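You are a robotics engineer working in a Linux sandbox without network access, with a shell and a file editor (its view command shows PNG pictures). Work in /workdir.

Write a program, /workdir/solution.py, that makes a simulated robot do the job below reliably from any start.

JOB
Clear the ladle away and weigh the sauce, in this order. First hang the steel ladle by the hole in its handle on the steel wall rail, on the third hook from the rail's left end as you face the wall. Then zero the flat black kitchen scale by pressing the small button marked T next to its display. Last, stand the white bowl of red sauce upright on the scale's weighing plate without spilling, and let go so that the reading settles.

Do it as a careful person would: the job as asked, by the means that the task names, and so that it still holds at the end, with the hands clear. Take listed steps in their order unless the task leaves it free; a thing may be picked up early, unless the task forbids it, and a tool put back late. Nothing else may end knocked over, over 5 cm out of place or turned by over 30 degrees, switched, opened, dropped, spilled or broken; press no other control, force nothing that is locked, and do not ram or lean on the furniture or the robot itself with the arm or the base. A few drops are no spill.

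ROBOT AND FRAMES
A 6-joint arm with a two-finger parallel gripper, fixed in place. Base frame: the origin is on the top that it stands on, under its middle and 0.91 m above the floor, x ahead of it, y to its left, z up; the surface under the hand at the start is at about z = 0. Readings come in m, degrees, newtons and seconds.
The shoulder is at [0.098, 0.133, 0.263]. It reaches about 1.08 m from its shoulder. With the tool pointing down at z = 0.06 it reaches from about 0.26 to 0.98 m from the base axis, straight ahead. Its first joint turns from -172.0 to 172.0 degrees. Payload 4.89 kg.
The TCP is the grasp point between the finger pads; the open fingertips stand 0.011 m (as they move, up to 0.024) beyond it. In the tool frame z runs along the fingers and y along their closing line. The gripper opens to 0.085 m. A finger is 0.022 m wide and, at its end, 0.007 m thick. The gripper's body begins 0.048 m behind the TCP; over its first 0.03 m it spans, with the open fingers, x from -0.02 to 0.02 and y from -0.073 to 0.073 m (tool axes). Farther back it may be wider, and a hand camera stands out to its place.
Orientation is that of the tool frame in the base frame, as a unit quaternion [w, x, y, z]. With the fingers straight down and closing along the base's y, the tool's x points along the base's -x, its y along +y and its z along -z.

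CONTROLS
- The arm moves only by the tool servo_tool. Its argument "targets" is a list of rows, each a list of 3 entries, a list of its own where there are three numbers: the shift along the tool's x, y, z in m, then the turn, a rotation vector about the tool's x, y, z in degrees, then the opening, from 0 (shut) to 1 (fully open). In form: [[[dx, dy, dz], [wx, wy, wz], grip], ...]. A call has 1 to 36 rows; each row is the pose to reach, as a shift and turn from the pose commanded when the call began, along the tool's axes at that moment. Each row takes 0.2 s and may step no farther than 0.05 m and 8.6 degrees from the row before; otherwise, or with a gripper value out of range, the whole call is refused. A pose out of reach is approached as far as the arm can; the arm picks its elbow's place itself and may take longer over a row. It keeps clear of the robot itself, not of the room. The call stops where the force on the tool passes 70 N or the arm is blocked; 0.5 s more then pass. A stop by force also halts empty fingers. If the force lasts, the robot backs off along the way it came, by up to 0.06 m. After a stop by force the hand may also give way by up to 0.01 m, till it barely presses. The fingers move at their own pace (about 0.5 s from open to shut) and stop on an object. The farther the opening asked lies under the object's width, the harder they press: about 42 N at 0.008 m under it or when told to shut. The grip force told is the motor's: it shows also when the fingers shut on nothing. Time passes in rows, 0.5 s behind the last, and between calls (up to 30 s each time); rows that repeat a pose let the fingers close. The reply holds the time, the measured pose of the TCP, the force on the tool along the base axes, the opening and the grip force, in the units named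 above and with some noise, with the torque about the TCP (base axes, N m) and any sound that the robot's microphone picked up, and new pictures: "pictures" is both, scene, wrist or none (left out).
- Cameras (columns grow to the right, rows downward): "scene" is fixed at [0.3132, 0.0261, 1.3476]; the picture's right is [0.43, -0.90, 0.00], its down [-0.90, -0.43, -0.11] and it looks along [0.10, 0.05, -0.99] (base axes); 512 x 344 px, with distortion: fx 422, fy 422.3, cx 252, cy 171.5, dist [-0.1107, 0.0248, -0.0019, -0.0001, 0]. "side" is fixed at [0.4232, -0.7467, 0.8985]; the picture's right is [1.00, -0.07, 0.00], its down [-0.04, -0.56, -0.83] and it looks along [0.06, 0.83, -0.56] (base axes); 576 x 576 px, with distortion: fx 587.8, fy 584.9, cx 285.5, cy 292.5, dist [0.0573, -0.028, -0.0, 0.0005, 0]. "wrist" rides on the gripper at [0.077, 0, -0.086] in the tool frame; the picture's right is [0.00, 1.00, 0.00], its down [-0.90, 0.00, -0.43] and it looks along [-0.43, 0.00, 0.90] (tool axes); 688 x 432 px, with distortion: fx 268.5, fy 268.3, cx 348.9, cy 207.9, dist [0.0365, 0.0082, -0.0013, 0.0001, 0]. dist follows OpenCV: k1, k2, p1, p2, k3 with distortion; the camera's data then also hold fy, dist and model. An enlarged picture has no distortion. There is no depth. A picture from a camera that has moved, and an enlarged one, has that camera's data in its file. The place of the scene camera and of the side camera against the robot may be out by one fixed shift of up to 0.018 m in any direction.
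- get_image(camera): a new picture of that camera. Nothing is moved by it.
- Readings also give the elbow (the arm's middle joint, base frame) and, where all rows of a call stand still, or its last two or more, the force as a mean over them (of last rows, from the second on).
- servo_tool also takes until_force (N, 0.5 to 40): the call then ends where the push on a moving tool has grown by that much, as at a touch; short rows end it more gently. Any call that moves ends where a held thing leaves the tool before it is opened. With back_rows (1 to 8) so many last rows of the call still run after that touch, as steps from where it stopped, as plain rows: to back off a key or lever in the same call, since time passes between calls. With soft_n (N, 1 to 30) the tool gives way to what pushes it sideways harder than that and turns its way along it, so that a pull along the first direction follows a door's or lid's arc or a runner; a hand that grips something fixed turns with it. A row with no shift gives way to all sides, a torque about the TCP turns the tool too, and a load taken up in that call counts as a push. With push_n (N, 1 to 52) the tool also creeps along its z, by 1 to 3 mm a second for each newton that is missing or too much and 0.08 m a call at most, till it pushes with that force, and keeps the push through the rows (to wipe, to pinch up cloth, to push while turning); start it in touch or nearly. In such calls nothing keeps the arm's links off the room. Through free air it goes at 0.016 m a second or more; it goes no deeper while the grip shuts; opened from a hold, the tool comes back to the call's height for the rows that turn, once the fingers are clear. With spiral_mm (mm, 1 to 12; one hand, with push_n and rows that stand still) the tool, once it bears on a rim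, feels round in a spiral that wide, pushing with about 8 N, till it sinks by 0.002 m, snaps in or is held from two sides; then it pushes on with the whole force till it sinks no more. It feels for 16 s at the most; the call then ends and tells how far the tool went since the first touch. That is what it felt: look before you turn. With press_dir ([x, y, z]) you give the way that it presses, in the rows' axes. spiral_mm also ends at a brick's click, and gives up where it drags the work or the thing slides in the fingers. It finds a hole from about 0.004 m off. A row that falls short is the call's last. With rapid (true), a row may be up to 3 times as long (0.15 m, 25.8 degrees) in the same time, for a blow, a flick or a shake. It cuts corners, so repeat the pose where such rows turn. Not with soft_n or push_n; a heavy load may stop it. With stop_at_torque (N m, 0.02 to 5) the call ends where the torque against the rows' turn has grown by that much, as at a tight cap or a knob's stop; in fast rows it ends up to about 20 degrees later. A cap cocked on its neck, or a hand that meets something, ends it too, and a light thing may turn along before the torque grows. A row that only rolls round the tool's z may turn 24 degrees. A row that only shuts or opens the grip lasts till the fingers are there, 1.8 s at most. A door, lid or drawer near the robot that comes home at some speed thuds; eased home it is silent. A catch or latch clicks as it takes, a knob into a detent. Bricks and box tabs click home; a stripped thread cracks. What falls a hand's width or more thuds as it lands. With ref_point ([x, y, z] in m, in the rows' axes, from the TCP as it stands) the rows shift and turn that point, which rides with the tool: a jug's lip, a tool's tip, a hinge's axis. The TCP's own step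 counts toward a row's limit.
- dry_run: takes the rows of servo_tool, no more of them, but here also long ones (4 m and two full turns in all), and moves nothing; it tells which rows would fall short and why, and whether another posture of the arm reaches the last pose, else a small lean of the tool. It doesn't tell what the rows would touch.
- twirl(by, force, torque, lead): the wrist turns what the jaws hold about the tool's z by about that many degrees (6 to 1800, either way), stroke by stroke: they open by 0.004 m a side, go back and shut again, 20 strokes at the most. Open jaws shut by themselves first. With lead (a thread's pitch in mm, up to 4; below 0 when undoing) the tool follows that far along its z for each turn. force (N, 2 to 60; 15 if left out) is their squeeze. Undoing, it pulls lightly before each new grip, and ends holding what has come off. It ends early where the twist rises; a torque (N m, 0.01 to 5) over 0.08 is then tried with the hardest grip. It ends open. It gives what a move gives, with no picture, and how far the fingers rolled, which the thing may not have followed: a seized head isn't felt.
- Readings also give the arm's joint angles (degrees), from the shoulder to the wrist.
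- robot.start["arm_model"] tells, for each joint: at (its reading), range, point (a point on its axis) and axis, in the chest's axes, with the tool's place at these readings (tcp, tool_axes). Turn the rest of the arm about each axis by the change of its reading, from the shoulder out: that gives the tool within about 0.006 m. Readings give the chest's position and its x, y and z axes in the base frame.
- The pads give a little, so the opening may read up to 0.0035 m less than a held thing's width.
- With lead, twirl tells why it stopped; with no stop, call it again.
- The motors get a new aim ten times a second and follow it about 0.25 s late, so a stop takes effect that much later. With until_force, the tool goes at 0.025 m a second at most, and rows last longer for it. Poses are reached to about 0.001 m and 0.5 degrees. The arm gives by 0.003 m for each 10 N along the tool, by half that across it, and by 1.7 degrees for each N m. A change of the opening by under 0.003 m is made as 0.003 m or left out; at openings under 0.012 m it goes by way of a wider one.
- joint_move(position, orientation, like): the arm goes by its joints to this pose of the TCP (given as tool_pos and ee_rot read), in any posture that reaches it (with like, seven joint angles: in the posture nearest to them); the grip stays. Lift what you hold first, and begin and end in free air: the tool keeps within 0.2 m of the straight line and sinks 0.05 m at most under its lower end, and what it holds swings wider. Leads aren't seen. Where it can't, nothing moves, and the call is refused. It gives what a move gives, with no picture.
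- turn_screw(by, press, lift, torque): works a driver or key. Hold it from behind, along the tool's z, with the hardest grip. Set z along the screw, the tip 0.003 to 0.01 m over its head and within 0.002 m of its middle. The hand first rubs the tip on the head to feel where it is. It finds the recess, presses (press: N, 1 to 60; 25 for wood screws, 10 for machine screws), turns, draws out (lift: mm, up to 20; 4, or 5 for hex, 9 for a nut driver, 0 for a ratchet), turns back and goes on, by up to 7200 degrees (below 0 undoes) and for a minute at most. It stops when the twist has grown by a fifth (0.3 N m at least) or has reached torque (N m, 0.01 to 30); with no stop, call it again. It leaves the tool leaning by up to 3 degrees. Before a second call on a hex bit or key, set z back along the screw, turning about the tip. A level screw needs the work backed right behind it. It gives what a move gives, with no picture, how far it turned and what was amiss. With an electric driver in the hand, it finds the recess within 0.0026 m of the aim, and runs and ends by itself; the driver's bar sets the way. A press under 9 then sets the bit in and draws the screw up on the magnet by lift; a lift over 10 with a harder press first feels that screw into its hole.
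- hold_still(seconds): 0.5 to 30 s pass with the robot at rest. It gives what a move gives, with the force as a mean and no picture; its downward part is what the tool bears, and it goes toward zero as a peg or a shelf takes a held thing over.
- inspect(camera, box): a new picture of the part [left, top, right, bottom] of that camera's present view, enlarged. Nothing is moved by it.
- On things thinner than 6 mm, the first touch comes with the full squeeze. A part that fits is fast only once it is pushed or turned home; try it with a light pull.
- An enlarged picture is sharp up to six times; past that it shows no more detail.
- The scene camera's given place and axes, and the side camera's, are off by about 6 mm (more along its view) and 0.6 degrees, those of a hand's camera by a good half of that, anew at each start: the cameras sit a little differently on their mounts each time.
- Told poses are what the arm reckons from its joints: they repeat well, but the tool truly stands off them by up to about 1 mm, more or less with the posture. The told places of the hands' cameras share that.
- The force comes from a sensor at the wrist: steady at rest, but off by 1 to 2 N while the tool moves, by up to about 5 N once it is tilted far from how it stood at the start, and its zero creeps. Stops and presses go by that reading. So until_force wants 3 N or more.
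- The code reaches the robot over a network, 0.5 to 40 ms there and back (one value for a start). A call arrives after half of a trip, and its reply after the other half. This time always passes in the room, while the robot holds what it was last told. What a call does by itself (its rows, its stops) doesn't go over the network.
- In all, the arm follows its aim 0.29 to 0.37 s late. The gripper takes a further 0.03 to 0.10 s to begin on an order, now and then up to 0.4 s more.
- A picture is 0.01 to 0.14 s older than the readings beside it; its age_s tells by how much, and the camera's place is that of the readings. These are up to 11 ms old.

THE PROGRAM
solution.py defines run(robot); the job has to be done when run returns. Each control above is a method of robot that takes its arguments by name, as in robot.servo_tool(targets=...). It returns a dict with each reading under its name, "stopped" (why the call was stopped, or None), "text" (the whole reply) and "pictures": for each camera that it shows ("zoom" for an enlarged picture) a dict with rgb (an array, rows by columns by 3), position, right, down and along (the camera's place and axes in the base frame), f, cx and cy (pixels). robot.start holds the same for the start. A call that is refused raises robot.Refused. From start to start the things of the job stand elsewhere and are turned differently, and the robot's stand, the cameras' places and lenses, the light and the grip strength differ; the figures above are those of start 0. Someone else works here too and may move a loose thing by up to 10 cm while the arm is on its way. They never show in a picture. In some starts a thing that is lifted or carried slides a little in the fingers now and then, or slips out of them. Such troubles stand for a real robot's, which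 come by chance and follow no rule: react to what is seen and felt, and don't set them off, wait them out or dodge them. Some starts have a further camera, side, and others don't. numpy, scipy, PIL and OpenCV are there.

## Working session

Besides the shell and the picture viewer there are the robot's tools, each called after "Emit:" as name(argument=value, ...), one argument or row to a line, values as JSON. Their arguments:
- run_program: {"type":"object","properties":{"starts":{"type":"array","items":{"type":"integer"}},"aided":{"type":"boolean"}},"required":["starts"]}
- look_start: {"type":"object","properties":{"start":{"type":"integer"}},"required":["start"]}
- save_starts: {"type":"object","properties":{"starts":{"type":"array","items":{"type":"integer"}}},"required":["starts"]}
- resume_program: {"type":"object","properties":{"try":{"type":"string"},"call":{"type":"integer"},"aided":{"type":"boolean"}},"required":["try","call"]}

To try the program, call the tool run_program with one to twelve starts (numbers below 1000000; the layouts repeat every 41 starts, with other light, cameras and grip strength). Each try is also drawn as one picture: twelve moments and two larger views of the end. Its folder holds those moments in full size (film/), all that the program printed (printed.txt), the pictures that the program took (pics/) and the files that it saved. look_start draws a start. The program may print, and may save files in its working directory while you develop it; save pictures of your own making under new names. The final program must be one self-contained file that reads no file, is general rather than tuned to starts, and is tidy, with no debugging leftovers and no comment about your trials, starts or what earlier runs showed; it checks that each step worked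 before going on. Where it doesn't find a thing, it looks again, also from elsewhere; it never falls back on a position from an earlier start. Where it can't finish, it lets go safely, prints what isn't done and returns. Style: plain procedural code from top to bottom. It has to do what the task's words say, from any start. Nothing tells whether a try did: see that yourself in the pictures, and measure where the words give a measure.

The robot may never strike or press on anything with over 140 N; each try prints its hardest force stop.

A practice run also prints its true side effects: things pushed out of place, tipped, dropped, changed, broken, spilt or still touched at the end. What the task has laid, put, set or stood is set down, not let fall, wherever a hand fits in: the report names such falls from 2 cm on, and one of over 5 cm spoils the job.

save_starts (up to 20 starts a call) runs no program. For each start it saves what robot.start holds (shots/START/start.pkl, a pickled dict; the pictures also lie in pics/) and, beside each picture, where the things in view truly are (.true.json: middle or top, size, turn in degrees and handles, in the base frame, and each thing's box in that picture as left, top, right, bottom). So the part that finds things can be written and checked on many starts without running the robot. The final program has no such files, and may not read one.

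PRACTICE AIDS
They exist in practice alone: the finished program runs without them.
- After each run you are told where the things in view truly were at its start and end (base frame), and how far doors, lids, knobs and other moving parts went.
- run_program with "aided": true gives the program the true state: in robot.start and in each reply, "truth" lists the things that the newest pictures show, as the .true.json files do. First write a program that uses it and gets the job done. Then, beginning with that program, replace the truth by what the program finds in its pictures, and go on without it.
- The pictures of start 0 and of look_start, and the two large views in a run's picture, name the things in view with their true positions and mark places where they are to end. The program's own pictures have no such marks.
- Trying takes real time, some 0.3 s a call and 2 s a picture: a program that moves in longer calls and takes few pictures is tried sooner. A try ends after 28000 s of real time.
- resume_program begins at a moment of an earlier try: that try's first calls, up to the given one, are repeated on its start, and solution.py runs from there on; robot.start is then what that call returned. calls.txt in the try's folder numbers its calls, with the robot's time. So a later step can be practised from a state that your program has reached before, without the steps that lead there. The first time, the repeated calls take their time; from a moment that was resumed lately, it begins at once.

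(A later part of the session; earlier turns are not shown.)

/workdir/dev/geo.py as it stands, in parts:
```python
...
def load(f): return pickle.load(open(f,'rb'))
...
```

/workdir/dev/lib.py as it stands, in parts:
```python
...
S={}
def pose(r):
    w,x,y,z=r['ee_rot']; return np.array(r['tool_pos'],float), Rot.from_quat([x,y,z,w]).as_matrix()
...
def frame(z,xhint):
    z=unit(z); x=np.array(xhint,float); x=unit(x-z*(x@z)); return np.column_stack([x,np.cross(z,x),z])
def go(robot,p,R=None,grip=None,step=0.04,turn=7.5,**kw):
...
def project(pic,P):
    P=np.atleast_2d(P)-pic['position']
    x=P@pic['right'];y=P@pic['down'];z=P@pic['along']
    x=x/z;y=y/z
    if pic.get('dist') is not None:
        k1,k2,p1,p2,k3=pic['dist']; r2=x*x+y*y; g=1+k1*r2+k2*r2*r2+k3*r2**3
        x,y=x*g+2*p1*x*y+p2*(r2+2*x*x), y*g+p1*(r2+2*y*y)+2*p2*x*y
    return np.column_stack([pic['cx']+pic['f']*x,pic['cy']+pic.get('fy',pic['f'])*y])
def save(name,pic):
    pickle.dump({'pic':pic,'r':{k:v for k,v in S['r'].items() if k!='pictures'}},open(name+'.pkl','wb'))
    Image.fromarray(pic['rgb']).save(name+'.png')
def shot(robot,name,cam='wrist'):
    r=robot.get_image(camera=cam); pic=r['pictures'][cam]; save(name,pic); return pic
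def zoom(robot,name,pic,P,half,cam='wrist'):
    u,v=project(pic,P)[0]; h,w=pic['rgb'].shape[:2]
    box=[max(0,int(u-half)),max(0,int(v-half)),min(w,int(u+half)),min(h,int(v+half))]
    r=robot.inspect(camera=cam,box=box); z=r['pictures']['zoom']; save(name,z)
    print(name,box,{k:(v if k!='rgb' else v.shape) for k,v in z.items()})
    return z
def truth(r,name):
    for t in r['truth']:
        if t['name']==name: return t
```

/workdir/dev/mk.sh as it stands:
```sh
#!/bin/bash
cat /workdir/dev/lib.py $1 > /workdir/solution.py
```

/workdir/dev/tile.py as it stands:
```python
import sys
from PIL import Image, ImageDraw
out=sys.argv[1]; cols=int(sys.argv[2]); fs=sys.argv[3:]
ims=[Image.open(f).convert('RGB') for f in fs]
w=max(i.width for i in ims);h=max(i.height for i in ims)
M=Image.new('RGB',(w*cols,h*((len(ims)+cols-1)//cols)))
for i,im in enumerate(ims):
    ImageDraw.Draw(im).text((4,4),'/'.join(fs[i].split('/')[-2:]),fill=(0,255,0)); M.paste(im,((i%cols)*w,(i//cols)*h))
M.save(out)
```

View /workdir/dev/a.png

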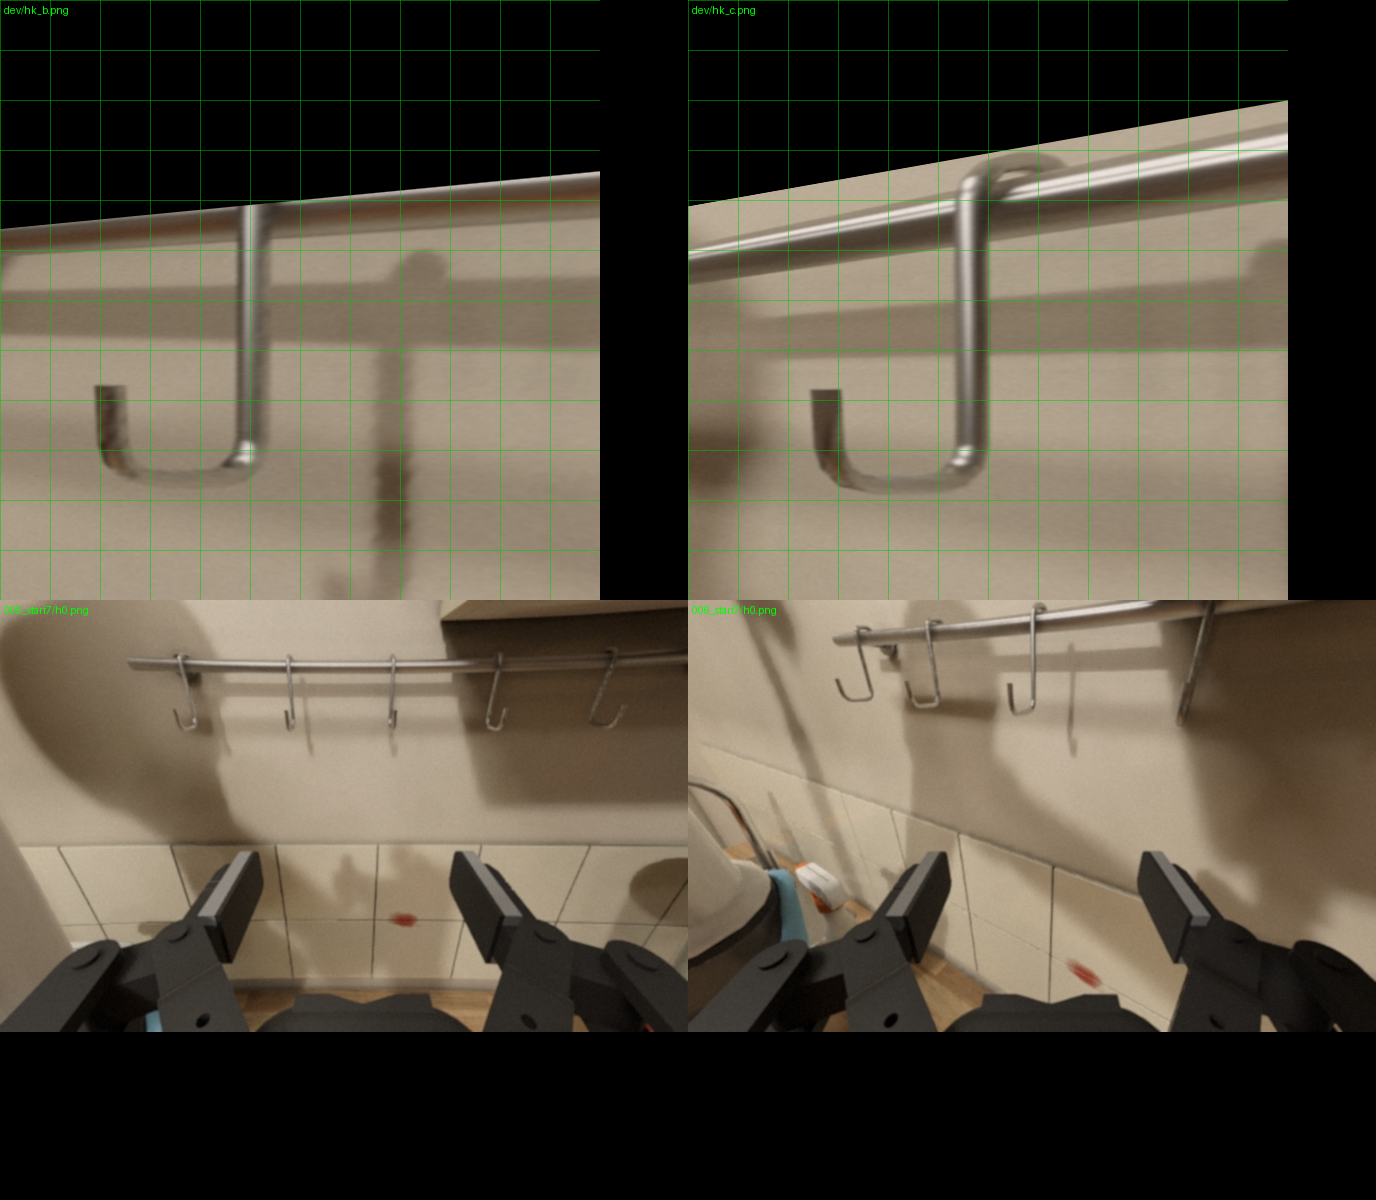

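View /workdir/dev/b.png

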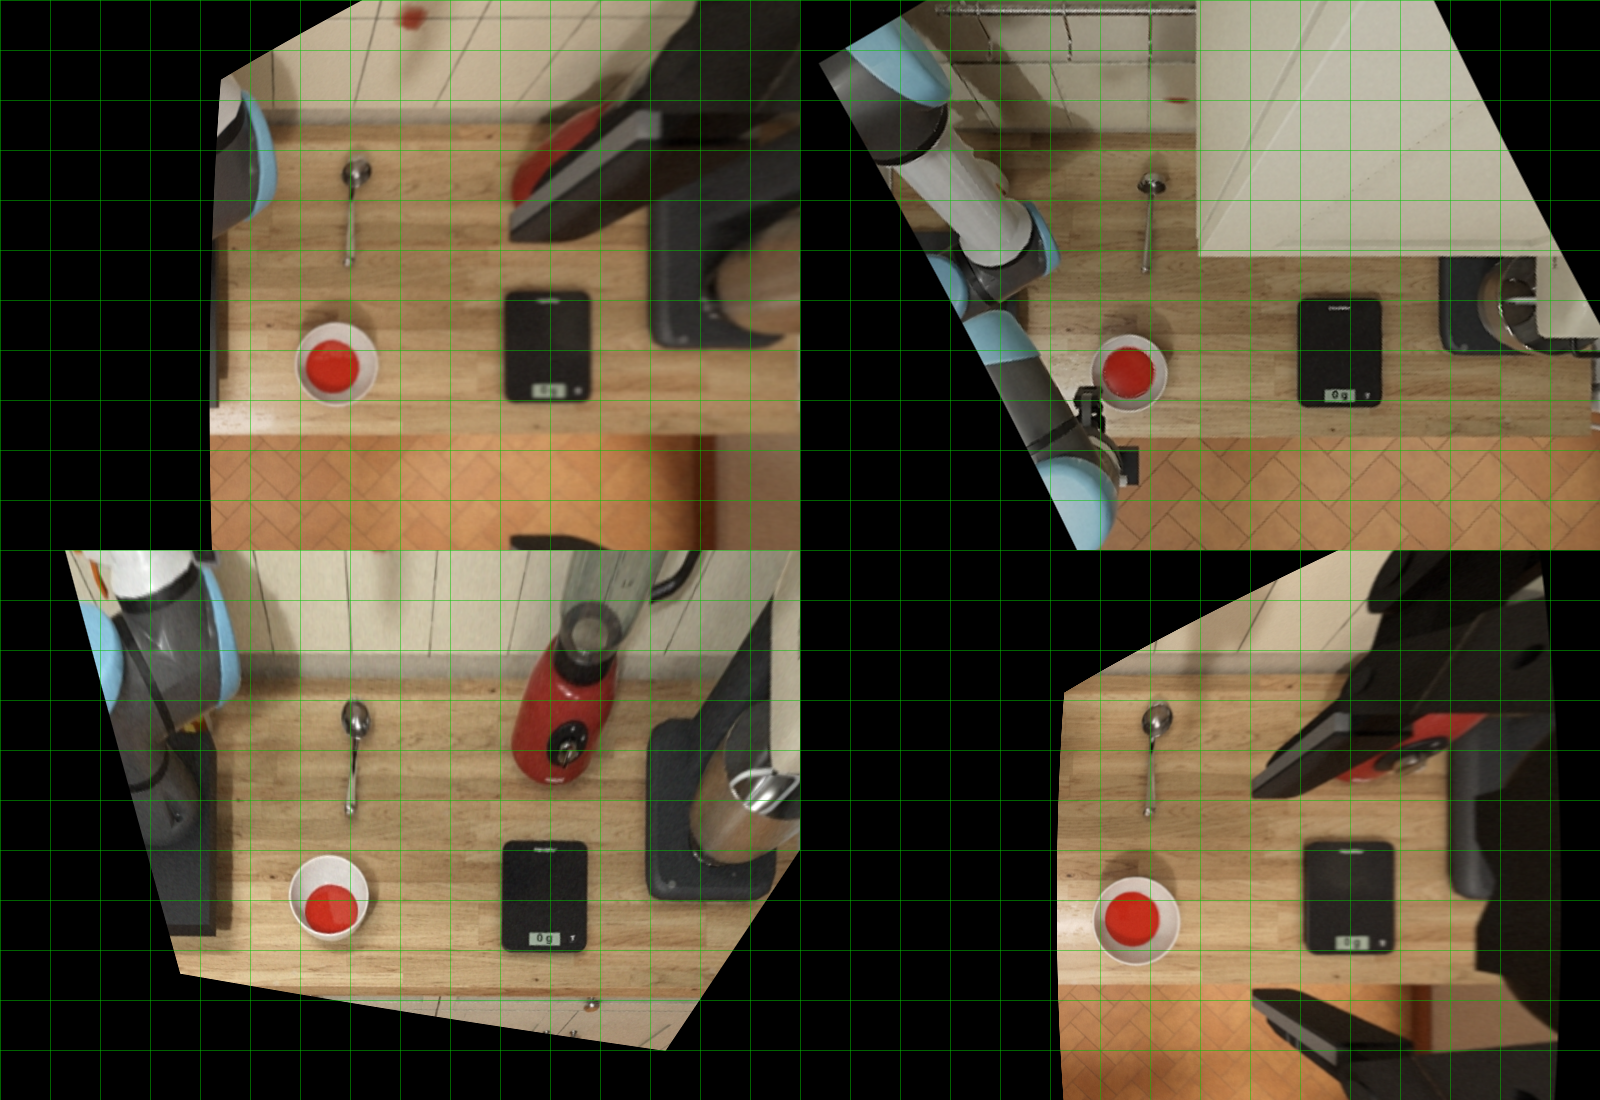

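```bash
cd /workdir; cat > dev/kin.py <<'E'
import numpy as np
from scipy.spatial.transform import Rotation as Rot
UP=np.array([0,0,1.0]); HUB=np.array([0.06,0,0.263])
def fk(q):
    q1,q2,_,q4,q5,q6,q7=np.radians(q)
    u=np.array([np.cos(q1),np.sin(q1),0]);a=np.array([-np.sin(q1),np.cos(q1),0])
    el=HUB+0.007*a+0.425*(np.sin(q2)*u+np.cos(q2)*UP)
    w1=el+0.392*(np.sin(q2+q4)*u+np.cos(q2+q4)*UP)
    ph=q2+q4-q5; e=np.cos(ph)*u-np.sin(ph)*UP; zp=np.sin(ph)*u+np.cos(ph)*UP
    wc=w1+0.127*a+0.1*e
    z=np.cos(q6)*a-np.sin(q6)*zp
    x=-e*np.cos(q7)+np.cross(z,-e)*np.sin(q7)
    R=np.column_stack([x,np.cross(z,x),z])
    return wc+0.242*z,R,dict(a=a,el=el,w1=w1,wc=wc,e=e)
LIM=np.array([[-170,170],[-95,112],[0,0],[2,164],[-66,273],[-170,170],[-175,175]])
def ik(p,R,wrist=1,sh=1):
    z=R[:,2]; wc=p-0.242*z; v=wc-HUB; rho=np.hypot(v[0],v[1])
    if rho<0.135: return None
    q1=np.arctan2(v[1],v[0])-np.arcsin(0.134/rho) if sh>0 else np.arctan2(v[1],v[0])+np.pi+np.arcsin(0.134/rho)
    q1=(q1+np.pi)%(2*np.pi)-np.pi
    u=np.array([np.cos(q1),np.sin(q1),0]);a=np.array([-np.sin(q1),np.cos(q1),0])
    q6=wrist*np.arccos(np.clip(z@a,-1,1))
    e=-np.cross(a,z)*wrist; e/=np.linalg.norm(e)+1e-12
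    ph=np.arctan2(-e[2],e@u)
    w=v-0.1*e; r,h=w@u,w[2]
    c=(r*r+h*h-0.425**2-0.392**2)/(2*0.425*0.392)
    if abs(c)>1: return None
    q4=np.arccos(c); q2=np.arctan2(r,h)-np.arctan2(0.392*np.sin(q4),0.425+0.392*c)
    q7=np.arctan2(R[:,0]@np.cross(z,-e),R[:,0]@-e)
    q=np.degrees([q1,q2,0,q4,q2+q4-ph,q6,q7]); q[4]=(q[4]+76.5)%360-76.5
    return q
def caps(q,open_=0.3):
    p,R,d=fk(q);a,el,w1,wc,e=d['a'],d['el'],d['w1'],d['wc'],d['e'];x,y,z=R.T
    sh=HUB+0.138*a
    hw=0.045+0.012*open_
    return {'base':(HUB-0.16*UP,HUB+0.02*UP,0.065),'shoulder':(sh-0.1*a,sh+0.02*a,0.06),'upper':(sh,el+0.131*a,0.05),'elbow':(el+0.0*a,el+0.14*a,0.058),
      'fore':(el,w1,0.04),'w1':(w1-0.02*a,w1+0.12*a,0.042),'w2':(w1+0.127*a-0.02*e,wc,0.042),'w3':(wc-0.02*z,wc+0.14*z,0.042),
      'cam':(p+0.03*x-0.12*z,p+0.085*x-0.095*z,0.022),'knuckle':(p-0.07*z-hw*y,p-0.07*z+hw*y,0.02),'back':(p-0.045*x-0.125*z,p-0.045*x-0.10*z,0.02)}
def boxes(): # room frame: origin below third hook
    return {'wall':([-2,0.061,-1],[2,1,2]),'cup':([0.05,-0.272,0.62],[2,1,2]),'counter':([-2,-0.56,-1],[2,1,0]),'rail':([-0.26,0.012,0.555],[0.5,0.061,0.58]),
     'h1':([-0.203,-0.017,0.51],[-0.197,0.02,0.58]),'h2':([-0.103,-0.017,0.51],[-0.097,0.02,0.58]),'h3':([-0.003,-0.017,0.51],[0.003,0.02,0.58]),'h4':([0.097,-0.017,0.51],[0.103,0.02,0.58]),'h5':([0.197,-0.017,0.51],[0.203,0.02,0.58]),
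     'blender':([0.32,-0.17,0],[0.52,0.0,0.38]),'spray':([-0.39,-0.08,0],[-0.28,-0.02,0.27])}
def clearance(q,O,th,open_=0.3):
    c,s=np.cos(th),np.sin(th);M=np.array([[c,-s,0],[s,c,0],[0,0,1]])
    C=caps(q,open_); out=[]
    for n,(A,B,r) in C.items():
        P=(np.linspace(A,B,25)-O)@M
        if n in('base',):continue
        for bn,(lo,hi) in boxes().items():
            dd=np.maximum(np.array(lo)-P,P-np.array(hi)); dist=np.linalg.norm(np.maximum(dd,0),axis=1)+np.minimum(dd.max(1),0)
            out.append((round(dist.min()-r,3),n,bn))
    for n in ('w1','w2','w3','cam','knuckle','back'):
        for m in ('base','shoulder','upper')+(('fore',) if n in('cam','knuckle','back') else ()):
            A=np.linspace(*C[n][:2],15);B=np.linspace(*C[m][:2],25)
            out.append((round(np.linalg.norm(A[:,None]-B,axis=2).min()-C[n][2]-C[m][2],3),n,m))
    return sorted(out)
E
python3 - <<'E'
import sys; sys.path.insert(0,'/workdir/dev')
from geo import *
from kin import *
for s in (0,5,33):
    d=load(f'shots/{s}/start.pkl'); p,R,_=fk(d['joint angles']); print(p,d['tool_pos'],ik(*pose(d),sh=1 if s!=33 else -1),d['joint angles'])
O=np.array([0.4,0.289,0])
for q in ([-15.9, 18.8, 0.0, 87.1, 16.0, 46.2, 0.0],[-16.4, -20.0, 0.0, 125.1, 104.8, 89.7, -69.4],[7.5, 1.0, 0.0, 159.6, 179.9, 93.3, 9.3],[-57.9, -28.9, 0.0, 128.5, 9.4, 57.8, -0.2]):
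    print(fk(q)[0],[(float(a),b,c) for a,b,c in clearance(q,O,0)[:3]])
E
cat > dev/e3.py <<'E'
def run(robot):
    S['r']=robot.start
    D=frame([0,0,-1],[-1,0,0])
    go(robot,[0.38,-0.1,0.3],D)
    def lad():
        r=robot.get_image(camera='wrist'); L=truth(r,'sauce ladle'); print(r['time'] if 'time' in r else '',L)
        c=np.array(L['centre']); a=np.radians(L['yaw']); d=np.array([np.cos(a),np.sin(a),0]); return c,d,np.array(L['handles'][0])
    for h in (0.15,0.1,0.06,0.06):
        c,d,g=lad(); R=frame([0,0,-1],-d)
        go(robot,g+[0,0,h],R,grip=0.6)
    c,d,g=lad()
    pic=shot(robot,'l1'); 
    go(robot,[g[0],g[1],0.027],R)
    c,d,g=lad()
    go(robot,[g[0],g[1],0.027],R,grip=0)
    r=robot.hold_still(seconds=1); print(r['text'])
    pic=shot(robot,'g0')
    go(robot,g+[0,0,0.2],R,step=0.02)
    r=robot.hold_still(seconds=1); print(r['text'])
    pic=shot(robot,'g1'); lad()
    sp=shot(robot,'side','side')
    p=sp['position']+0.55*sp['along']
    R2=frame([0,0,-1],[-1,0,0])
    go(robot,[0.45,-0.15,0.25],R2)
    R2=frame(sp['down'],-sp['right'])
    go(robot,[0.5,-0.3,0.3],R2)
    go(robot,p,R2)
    sp=shot(robot,'s0','side'); zoom(robot,'s0z',sp,p+R2[:,0]*-0.04,130,'side'); zoom(robot,'s0h',sp,p+R2[:,0]*0.05,48,'side');zoom(robot,'s0b',sp,p+R2[:,0]*-0.11,48,'side')
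    pic=shot(robot,'g2'); lad()
    for k,an in enumerate((35,70)):
        R3=R2@Rot.from_euler('x',-an,degrees=True).as_matrix()
        if (R3[:,2]@sp['along'])>0: R3=R2@Rot.from_euler('x',an,degrees=True).as_matrix()
        go(robot,p,R3)
        sp=shot(robot,f's{k+1}','side'); zoom(robot,f's{k+1}z',sp,p+R2[:,0]*-0.04,130,'side'); zoom(robot,f's{k+1}h',sp,p+R2[:,0]*0.05,48,'side')
    lad()
E
dev/mk.sh dev/e3.py
```

```text
[0.3851 0.0473 0.6763] [0.385, 0.0471, 0.6765] [-15.8107 -14.4852   0.      65.9523  51.3569  90.0313 -15.9253] [-15.8, -14.5, 0.0, 66.0, 51.4, 90.0, -15.9]
[ 0.4489 -0.0333  0.5332] [0.4489, -0.0334, 0.5333] [-24.95   -15.3354   0.      90.2281  75.045   90.0556 -24.95  ] [-24.9, -15.3, 0.0, 90.2, 75.0, 90.1, -24.9]
[ 0.1543 -0.1635  0.5323] [0.1542, -0.1636, 0.5325] [165.1529 -68.6249   0.      93.162   24.537   90.     165.1529] [165.2, -68.6, 0.0, 93.2, 24.5, 90.0, 165.2]
[0.4691 0.197  0.4576] [(-0.003, 'shoulder', 'spray'), (0.009, 'w2', 'cup'), (0.026, 'upper', 'spray')]
[0.4165 0.0361 0.3177] [(-0.003, 'shoulder', 'spray'), (0.01, 'w3', 'cup'), (0.026, 'upper', 'spray')]
[0.3535 0.1597 0.1232] [(-0.008, 'shoulder', 'spray'), (0.022, 'upper', 'spray'), (0.026, 'w2', 'shoulder')]
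[0.27   0.1601 0.4704] [(0.04, 'elbow', 'rail'), (0.04, 'elbow', 'wall'), (0.046, 'upper', 'rail')]
```

Emit:
run_program(
  starts=[7,9],
  aided=true,
)

```text
start 7: the program ran to its end; ended at 33 s after 39 calls; force stops 0; side effects: ladle is still touched; picture: runs/007_start7/film.png
truly, at the start (base frame, m): sauce ladle middle [0.403, 0.157, 0.03], turned 86.0 degrees; third utensil rail hook top [0.4, 0.289, 0.515], turned 0.0 degrees; kitchen scale tare button middle [0.839, -0.186, 0.019], slid to -0.0 (shut 0.0, open 0.002); small bowl middle [0.362, -0.138, 0.034], turned 163.0 degrees; kitchen scale pan top [0.784, -0.082, 0.018], turned 0.0 degrees
truly, at the end (base frame, m): sauce ladle middle [0.581, -0.32, 0.595], turned -9.0 degrees; third utensil rail hook top [0.4, 0.289, 0.515], turned 0.0 degrees; kitchen scale tare button middle [0.839, -0.186, 0.019], slid to -0.0 (shut 0.0, open 0.002); small bowl middle [0.362, -0.138, 0.034], turned 163.0 degrees; kitchen scale pan top [0.784, -0.082, 0.018], turned 0.0 degrees
truly, parts that move: kitchen scale tare button slides from 0 (shut) to 2 (open) mm: -0 at the start, -0 to -0 on the way, -0 at the end; top kitchen unit drawer slides from 0 (shut) to 475 (open) mm: 0 at the start, 0 to 0 on the way, 0 at the end; spray bottle trigger turns from 0 (shut) to 20 (open) degrees: -0 at the start, -0 to -0 on the way, -0 at the end; blender speed dial turns from 0 (shut) to 120 (open) degrees: 0 at the start, 0 to 0 on the way, 0 at the end; blender drive turns from 0 (shut) to 180 (open) degrees: -0 at the start, -0 to -0 on the way, -0 at the end; second kitchen unit drawer slides from 0 (shut) to 475 (open) mm: 0 at the start, 0 to 0 on the way, 0 at the end
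089]), 'along': array([ 0.1276,  0.7987, -0.588 ]), 'f': 1132.2, 'cx': 208.1, 'cy': 288.9, 'age_s': 0.052, 'rgb': (576, 576, 3)}
s0h [190, 244, 286, 340] {'position': array([ 0.4727, -0.7554,  0.918 ]), 'right': array([ 0.9875, -0.1578,  0.    ]), 'down': array([-0.0928, -0.5806, -0.8089]), 'along': array([ 0.1276,  0.7987, -0.588 ]), 'f': 3054.5, 'cx': 571.1, 'cy': 290.8, 'age_s': 0.028, 'rgb': (576, 576, 3)}
s0b [340, 244, 436, 340] {'position': array([ 0.4727, -0.7554,  0.918 ]), 'right': array([ 0.9875, -0.1578,  0.    ]), 'down': array([-0.0928, -0.5806, -0.8089]), 'along': array([ 0.1276,  0.7987, -0.588 ]), 'f': 3057.0, 'cx': -322.2, 'cy': 291.0, 'age_s': 0.048, 'rgb': (576, 576, 3)}
 {'name': 'sauce ladle', 'centre': [0.581, -0.322, 0.597], 'size': [0.201, 0.056, 0.059], 'yaw': -9.0, 'tilt': 36, 'foot_top_z': [0.556, 0.638], 'handles': [[0.542, -0.322, 0.588]]}
go [ 0.5429 -0.3161  0.5946] err mm [-0.1 -0.4  0.2] deg 0.24 q [-24.6, 6.2, 0.0, 94.5, 138.3, 155.7, -40.4] F [-2.1, 0.4, -0.6] w 0.0165 stop None
s1z [192, 162, 452, 422] {'position': array([ 0.4727, -0.7554,  0.918 ]), 'right': array([ 0.9875, -0.1578,  0.    ]), 'down': array([-0.0928, -0.5806, -0.8089]), 'along': array([ 0.1276,  0.7987, -0.588 ]), 'f': 1132.2, 'cx': 208.1, 'cy': 288.9, 'age_s': 0.034, 'rgb': (576, 576, 3)}
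s1h [190, 244, 286, 340] {'position': array([ 0.4727, -0.7554,  0.918 ]), 'right': array([ 0.9875, -0.1578,  0.    ]), 'down': array([-0.0928, -0.5806, -0.8089]), 'along': array([ 0.1276,  0.7987, -0.588 ]), 'f': 3054.5, 'cx': 571.1, 'cy': 290.8, 'age_s': 0.024, 'rgb': (576, 576, 3)}
go [ 0.5429 -0.3161  0.5946] err mm [-0.1  0.1 -0.6] deg 15.36 q [-23.2, 22.0, 0.0, 93.1, 207.7, 165.9, -92.7] F [-2.7, 0.6, 0.4] w 0.0165 stop None
s2z [192, 162, 452, 422] {'position': array([ 0.4727, -0.7554,  0.918 ]), 'right': array([ 0.9875, -0.1578,  0.    ]), 'down': array([-0.0928, -0.5806, -0.8089]), 'along': array([ 0.1276,  0.7987, -0.588 ]), 'f': 1132.2, 'cx': 208.1, 'cy': 288.9, 'age_s': 0.021, 'rgb': (576, 576, 3)}
s2h [190, 244, 286, 340] {'position': array([ 0.4727, -0.7554,  0.918 ]), 'right': array([ 0.9875, -0.1578,  0.    ]), 'down': array([-0.0928, -0.5806, -0.8089]), 'along': array([ 0.1276,  0.7987, -0.588 ]), 'f': 3054.5, 'cx': 571.1, 'cy': 290.8, 'age_s': 0.044, 'rgb': (576, 576, 3)}
 {'name': 'sauce ladle', 'centre': [0.581, -0.32, 0.595], 'size': [0.201, 0.056, 0.059], 'yaw': -9.0, 'tilt': 91, 'foot_top_z': [0.566, 0.624], 'handles': [[0.541, -0.325, 0.594]]}

start 9: the program ran to its end; ended at 38 s after 39 calls; force stops 0; side effects: ladle is still touched; picture: runs/007_start9/film.png
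truly, at the start (base frame, m): sauce ladle middle [0.426, 0.146, 0.03], turned -139.0 degrees; third utensil rail hook top [0.4, 0.289, 0.515], turned 0.0 degrees; kitchen scale tare button middle [0.868, -0.186, 0.019], slid to -0.0 (shut 0.0, open 0.002); small bowl middle [0.571, -0.067, 0.034], turned 166.0 degrees; kitchen scale pan top [0.813, -0.082, 0.018], turned 0.0 degrees; left wall cupboard door middle [0.65, 0.027, 0.969], turned to 0.0 degrees (shut 0.0, open 108.0)
truly, at the end (base frame, m): sauce ladle middle [0.526, -0.554, 0.867], turned -10.0 degrees; third utensil rail hook top [0.4, 0.289, 0.515], turned 0.0 degrees; kitchen scale tare button middle [0.868, -0.186, 0.019], slid to -0.0 (shut 0.0, open 0.002); small bowl middle [0.571, -0.067, 0.034], turned 166.0 degrees; kitchen scale pan top [0.813, -0.082, 0.018], turned 0.0 degrees
truly, parts that move: kitchen scale tare button slides from 0 (shut) to 2 (open) mm: -0 at the start, -0 to -0 on the way, -0 at the end; left wall cupboard door turns from 0 (shut) to 108 (open) degrees: 0 at the start, 0 to 0 on the way, 0 at the end; top kitchen unit drawer slides from 0 (shut) to 475 (open) mm: 0 at the start, 0 to 0 on the way, 0 at the end; blender drive turns from 0 (shut) to 180 (open) degrees: -0 at the start, -0 to -0 on the way, -0 at the end; blender speed dial turns from 0 (shut) to 120 (open) degrees: 0 at the start, 0 to 0 on the way, 0 at the end; second kitchen unit drawer slides from 0 (shut) to 475 (open) mm: 0 at the start, 0 to 0 on the way, 0 at the end
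]), 'along': array([ 0.0657,  0.7164, -0.6946]), 'f': 1716.7, 'cx': 163.8, 'cy': 289.1, 'age_s': 0.086, 'rgb': (576, 576, 3)}
s0h [166, 244, 262, 340] {'position': array([ 0.4512, -0.9433,  1.2479]), 'right': array([ 0.9958, -0.0913,  0.    ]), 'down': array([-0.0634, -0.6917, -0.7194]), 'along': array([ 0.0657,  0.7164, -0.6946]), 'f': 4642.4, 'cx': 714.3, 'cy': 290.9, 'age_s': 0.077, 'rgb': (576, 576, 3)}
s0b [393, 244, 489, 340] {'position': array([ 0.4512, -0.9433,  1.2479]), 'right': array([ 0.9958, -0.0913,  0.    ]), 'down': array([-0.0634, -0.6917, -0.7194]), 'along': array([ 0.0657,  0.7164, -0.6946]), 'f': 4646.3, 'cx': -638.4, 'cy': 291.1, 'age_s': 0.068, 'rgb': (576, 576, 3)}
 {'name': 'sauce ladle', 'centre': [0.527, -0.532, 0.813], 'size': [0.201, 0.056, 0.059], 'yaw': -8.0, 'tilt': 48, 'foot_top_z': [0.765, 0.86], 'handles': [[0.487, -0.534, 0.807]]}
go [ 0.4873 -0.5493  0.8659] err mm [ 0.3 -0.4 -0.5] deg 0.15 q [-49.1, 19.5, 0.0, 47.6, 141.4, 135.0, -78.8] F [0.1, -2.2, -1.5] w 0.0165 stop None
s1z [212, 162, 472, 422] {'position': array([ 0.4512, -0.9433,  1.2479]), 'right': array([ 0.9958, -0.0913,  0.    ]), 'down': array([-0.0634, -0.6917, -0.7194]), 'along': array([ 0.0657,  0.7164, -0.6946]), 'f': 1716.7, 'cx': 163.8, 'cy': 289.1, 'age_s': 0.116, 'rgb': (576, 576, 3)}
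s1h [166, 244, 262, 340] {'position': array([ 0.4512, -0.9433,  1.2479]), 'right': array([ 0.9958, -0.0913,  0.    ]), 'down': array([-0.0634, -0.6917, -0.7194]), 'along': array([ 0.0657,  0.7164, -0.6946]), 'f': 4642.4, 'cx': 714.3, 'cy': 290.9, 'age_s': 0.127, 'rgb': (576, 576, 3)}
go [ 0.4873 -0.5493  0.8659] err mm [-0.3  0.3  0.5] deg 0.17 q [-50.3, 28.3, 0.0, 54.8, 205.0, 130.2, -112.0] F [0.8, -3.2, -1.0] w 0.0165 stop None
s2z [212, 162, 472, 422] {'position': array([ 0.4512, -0.9433,  1.2479]), 'right': array([ 0.9958, -0.0913,  0.    ]), 'down': array([-0.0634, -0.6917, -0.7194]), 'along': array([ 0.0657,  0.7164, -0.6946]), 'f': 1716.7, 'cx': 163.8, 'cy': 289.1, 'age_s': 0.113, 'rgb': (576, 576, 3)}
s2h [166, 244, 262, 340] {'position': array([ 0.4512, -0.9433,  1.2479]), 'right': array([ 0.9958, -0.0913,  0.    ]), 'down': array([-0.0634, -0.6917, -0.7194]), 'along': array([ 0.0657,  0.7164, -0.6946]), 'f': 4642.4, 'cx': 714.3, 'cy': 290.9, 'age_s': 0.124, 'rgb': (576, 576, 3)}
 {'name': 'sauce ladle', 'centre': [0.526, -0.554, 0.867], 'size': [0.201, 0.056, 0.059], 'yaw': -10.0, 'tilt': 117, 'foot_top_z': [0.827, 0.907], 'handles': [[0.487, -0.557, 0.87]]}
```

```bash
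cd /workdir/runs/007_start7; grep -E "sauce ladle|^go|width|gripper_f|mean|torque" printed.txt | cut -c1-220 | head -40; python3 ../../dev/tile.py ../../dev/a.png 4 s0z.png s0h.png s0b.png g1.png s1z.png s1h.png s2z.png s2h.png ../007_start9/s0z.png ../007_start9/s0h.png ../007_start9/s1h.png ../007_start9/s2h.png
```

```text
go [ 0.38 -0.1   0.3 ] err mm [ 0.   0.  -0.3] deg 0.0 q [-40.9, -23.4, 0.0, 129.9, 106.5, 90.0, -40.9] F [-0.1, -0.2, 0.6] w 0.0853 stop None
 {'name': 'sauce ladle', 'centre': [0.403, 0.157, 0.03], 'size': [0.201, 0.056, 0.059], 'yaw': 86.0, 'tilt': 0, 'foot_top_z': [0.0, 0.059], 'handles': [[0.399, 0.119, 0.019]]}
go [0.399 0.119 0.169] err mm [0.  0.3 0.3] deg 0.23 q [-2.5, -6.4, 0.0, 140.8, 134.7, 90.1, -88.5] F [0.7, 0.0, 0.5] w 0.0513 stop None
 {'name': 'sauce ladle', 'centre': [0.403, 0.157, 0.03], 'size': [0.201, 0.056, 0.059], 'yaw': 86.0, 'tilt': 0, 'foot_top_z': [0.0, 0.059], 'handles': [[0.399, 0.119, 0.019]]}
go [0.399 0.119 0.119] err mm [-0.5 -0.5  0.4] deg 0.47 q [-2.9, 2.0, 0.0, 144.2, 146.1, 89.6, -88.9] F [0.4, 0.1, 0.9] w 0.0513 stop None
 {'name': 'sauce ladle', 'centre': [0.403, 0.157, 0.03], 'size': [0.201, 0.056, 0.059], 'yaw': 86.0, 'tilt': 0, 'foot_top_z': [0.0, 0.059], 'handles': [[0.399, 0.119, 0.019]]}
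go [0.399 0.119 0.079] err mm [ 0.4 -0.1 -0.5] deg 0.12 q [-2.5, 10.7, 0.0, 146.1, 156.9, 90.1, -88.5] F [0.0, -0.1, 0.7] w 0.0513 stop None
 {'name': 'sauce ladle', 'centre': [0.403, 0.157, 0.03], 'size': [0.201, 0.056, 0.059], 'yaw': 86.0, 'tilt': 0, 'foot_top_z': [0.0, 0.059], 'handles': [[0.399, 0.119, 0.019]]}
go [0.399 0.119 0.079] err mm [ 0.3 -0.1 -0.4] deg 0.18 q [-2.5, 10.7, 0.0, 146.1, 156.9, 90.1, -88.5] F [0.1, 0.1, 0.8] w 0.0513 stop None
 {'name': 'sauce ladle', 'centre': [0.403, 0.157, 0.03], 'size': [0.201, 0.056, 0.059], 'yaw': 86.0, 'tilt': 0, 'foot_top_z': [0.0, 0.059], 'handles': [[0.399, 0.119, 0.019]]}
go [0.399 0.119 0.027] err mm [-0.7  0.1  0.4] deg 0.21 q [-2.5, 22.6, 0.0, 147.1, 169.7, 90.1, -88.4] F [0.2, 0.0, 1.0] w 0.0513 stop None
 {'name': 'sauce ladle', 'centre': [0.403, 0.157, 0.03], 'size': [0.201, 0.056, 0.059], 'yaw': 86.0, 'tilt': 0, 'foot_top_z': [0.0, 0.059], 'handles': [[0.399, 0.119, 0.019]]}
go [0.399 0.119 0.027] err mm [0.3 0.5 0.6] deg 0.21 q [-2.4, 22.7, 0.0, 147.0, 169.6, 90.1, -88.3] F [-0.2, -0.5, 1.3] w 0.0165 stop None
mean force: [-0.11, -0.08, 1.15]
wrist_torque: [0.02, 0.03, 0.01]
width: 0.0165
gripper_force: 19.7
go [0.399 0.119 0.219] err mm [ 0.2 -1.3 -0.8] deg 0.51 q [-2.9, -12.7, 0.0, 136.3, 123.6, 89.8, -89.3] F [-0.1, 0.0, -0.5] w 0.0165 stop None
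mean force: [0.08, 0.07, -0.63]
wrist_torque: [-0.07, 0.0, -0.01]
width: 0.0165
gripper_force: 19.3
 {'name': 'sauce ladle', 'centre': [0.403, 0.156, 0.221], 'size': [0.201, 0.056, 0.059], 'yaw': 87.0, 'tilt': 0, 'foot_top_z': [0.191, 0.251], 'handles': [[0.399, 0.117, 0.21]]}
go [ 0.45 -0.15  0.25] err mm [-0.8 -0.2  0.3] deg 0.53 q [-39.7, -6.0, 0.0, 125.5, 119.1, 90.2, -39.5] F [0.1, 0.3, -0.5] w 0.0165 stop None
go [ 0.5 -0.3  0.3] err mm [-0.2  1.   0.3] deg 0.56 q [-34.9, 6.6, 0.0, 117.6, 142.3, 121.7, -30.8] F [-1.0, 0.4, -0.5] w 0.0165 stop None
go [ 0.5429 -0.3161  0.5946] err mm [ 0.5 -0.5  0.3] deg 0.17 q [-33.7, 5.1, 0.0, 73.9, 96.0, 122.2, -29.6] F [-0.7, -0.3, -0.9] w 0.0165 stop None
 {'name': 'sauce ladle', 'centre': [0.581, -0.322, 0.597], 'size': [0.201, 0.056, 0.059], 'yaw': -9.0, 'tilt': 36, 'foot_top_z': [0.556, 0.638], 'handles': [[0.542, -0.322, 0.588]]}
go [ 0.5429 -0.3161  0.5946] err mm [-0.1 -0.4  0.2] deg 0.24 q [-24.6, 6.2, 0.0, 94.5, 138.3, 155.7, -40.4] F [-2.1, 0.4, -0.6] w 0.0165 stop None
go [ 0.5429 -0.3161  0.5946] err mm [-0.1  0.1 -0.6] deg 15.36 q [-23.2, 22.0, 0.0, 93.1, 207.7, 165.9, -92.7] F [-2.7, 0.6, 0.4] w 0.0165 stop None
 {'name': 'sauce ladle', 'centre': [0.581, -0.32, 0.595], 'size': [0.201, 0.056, 0.059], 'yaw': -9.0, 'tilt': 91, 'foot_top_z': [0.566, 0.624], 'handles': [[0.541, -0.325, 0.594]]}
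```

View /workdir/dev/a.png

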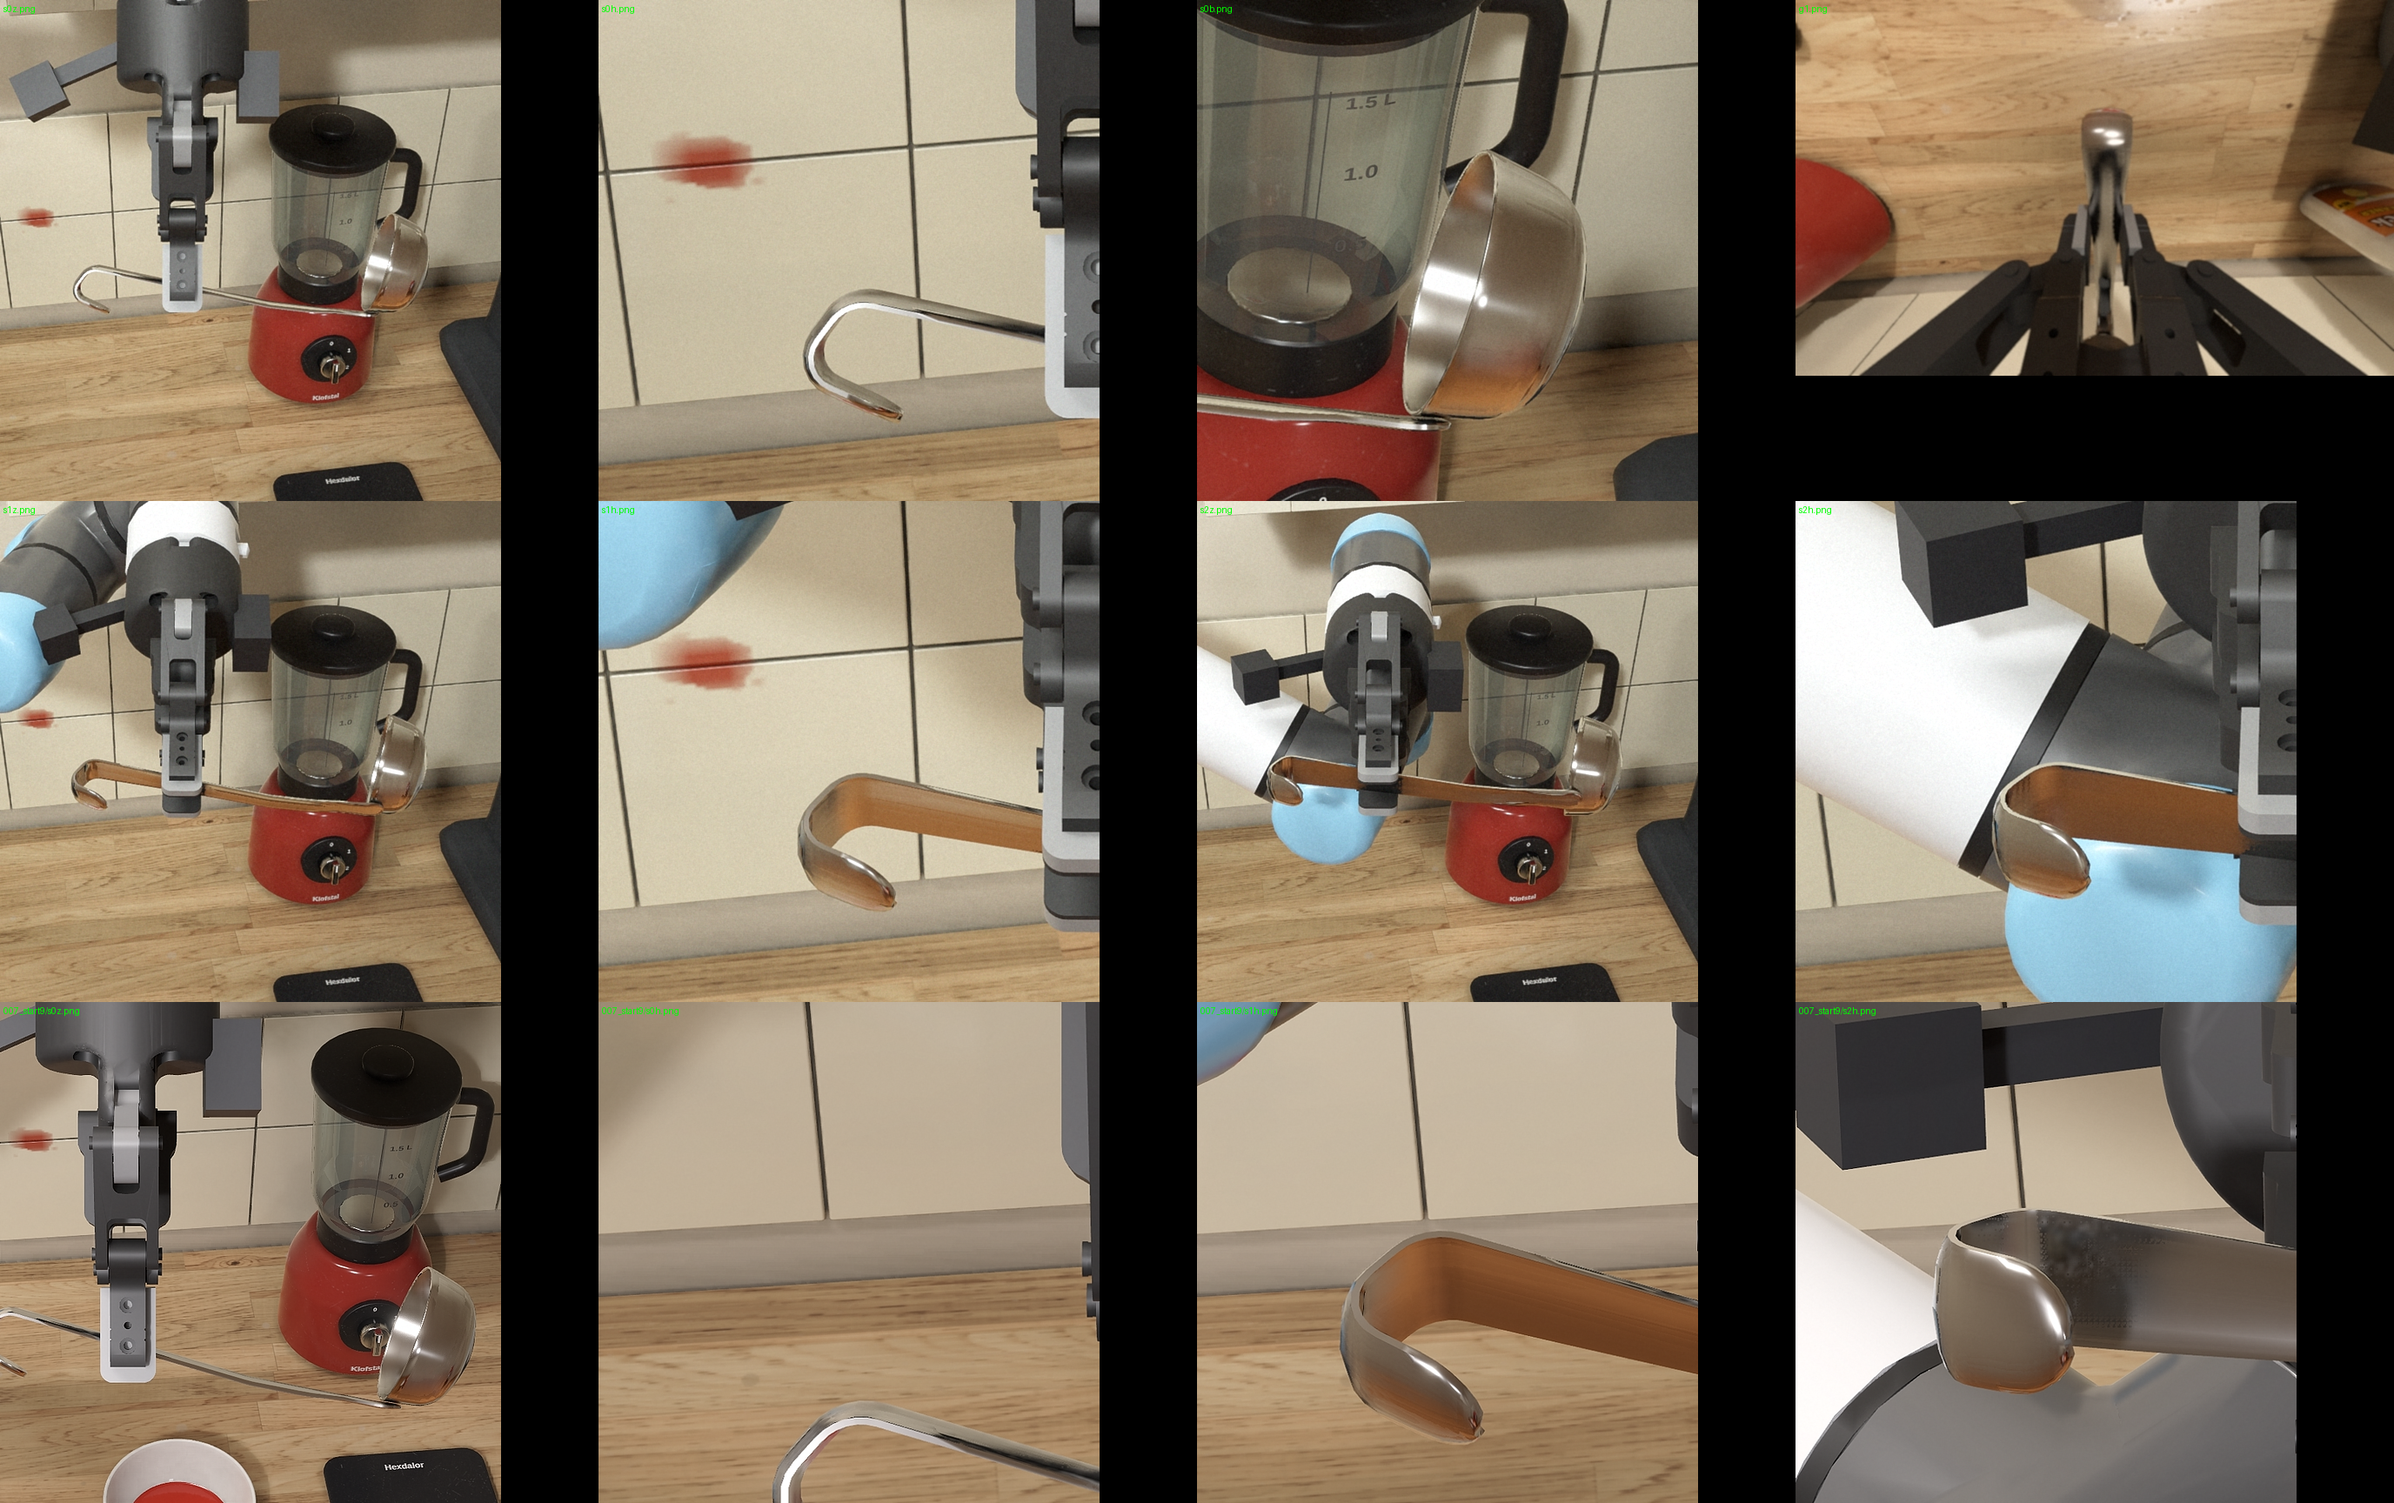

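```bash
cd /workdir; python3 - <<'E'
import sys; sys.path.insert(0,'/workdir/dev')
from geo import *
# rectify onto tool plane y=0 ; s = -tool x, h = -tool z
def rect(f,s0,s1,h0,h1,res,yy=0):
    d=load(f);pic=d['pic'];p,R=pose(d['r'])
    ss=np.arange(s0,s1,res);hs=np.arange(h1,h0,-res);Sg,Hg=np.meshgrid(ss,hs)
    P=p+np.stack([-Sg.ravel(),np.full(Sg.size,yy),-Hg.ravel()],1)@R.T
    uv=project(pic,P).reshape(*Sg.shape,2).astype(np.float32)
    return cv2.remap(pic['rgb'],uv[...,0],uv[...,1],cv2.INTER_CUBIC)
res=0.000125
a=rect('runs/007_start7/s0z.pkl',-0.08,0.16,-0.04,0.05,res)
for f in ('s0h','s0b'):
    b=rect(f'runs/007_start7/{f}.pkl',-0.08,0.16,-0.04,0.05,res); m=b.sum(2)>0; m=cv2.erode(m.astype(np.uint8),np.ones((9,9)))>0; a[m]=b[m]
g=np.array([0,120,0],np.uint8)
a[::80]=a[::80]//2+g; a[:,::80]=a[:,::80]//2+g
for i in range(0,a.shape[1],80): cv2.putText(a,str(i//8-80),(i+2,12),0,0.45,(0,0,255),1)
for i in range(0,a.shape[0],80): cv2.putText(a,str(50-i//8),(2,i+26),0,0.45,(0,0,255),1)
pic=load('runs/005_start7/l0z.pkl')['pic']
# top view in ladle frame
c=np.array([0.403,0.157,0]);an=np.radians(86);d=np.array([np.cos(an),np.sin(an),0]);n=np.array([-d[1],d[0],0])
ss=np.arange(-0.12,0.12,res);ws=np.arange(0.04,-0.04,-res);Sg,Wg=np.meshgrid(ss,ws)
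hh=np.interp(Sg,[-0.1,-0.085,0,0.07],[0.025,0.027,0.011,0.002])
P=c+Sg.ravel()[:,None]*d+Wg.ravel()[:,None]*n+hh.ravel()[:,None]*[0,0,1]
out=[]
for pic in (load('runs/006_start7/l0z.pkl')['pic'],):
    uv=project(pic,P).reshape(*Sg.shape,2).astype(np.float32); b=cv2.remap(pic['rgb'],uv[...,0],uv[...,1],cv2.INTER_CUBIC)
    b[::80]=b[::80]//2+g; b[:,::80]=b[:,::80]//2+g; out.append(b[:,:a.shape[1]])
Image.fromarray(np.vstack([a]+out)).save('dev/a.png')
E
```

```text
(no output)
```

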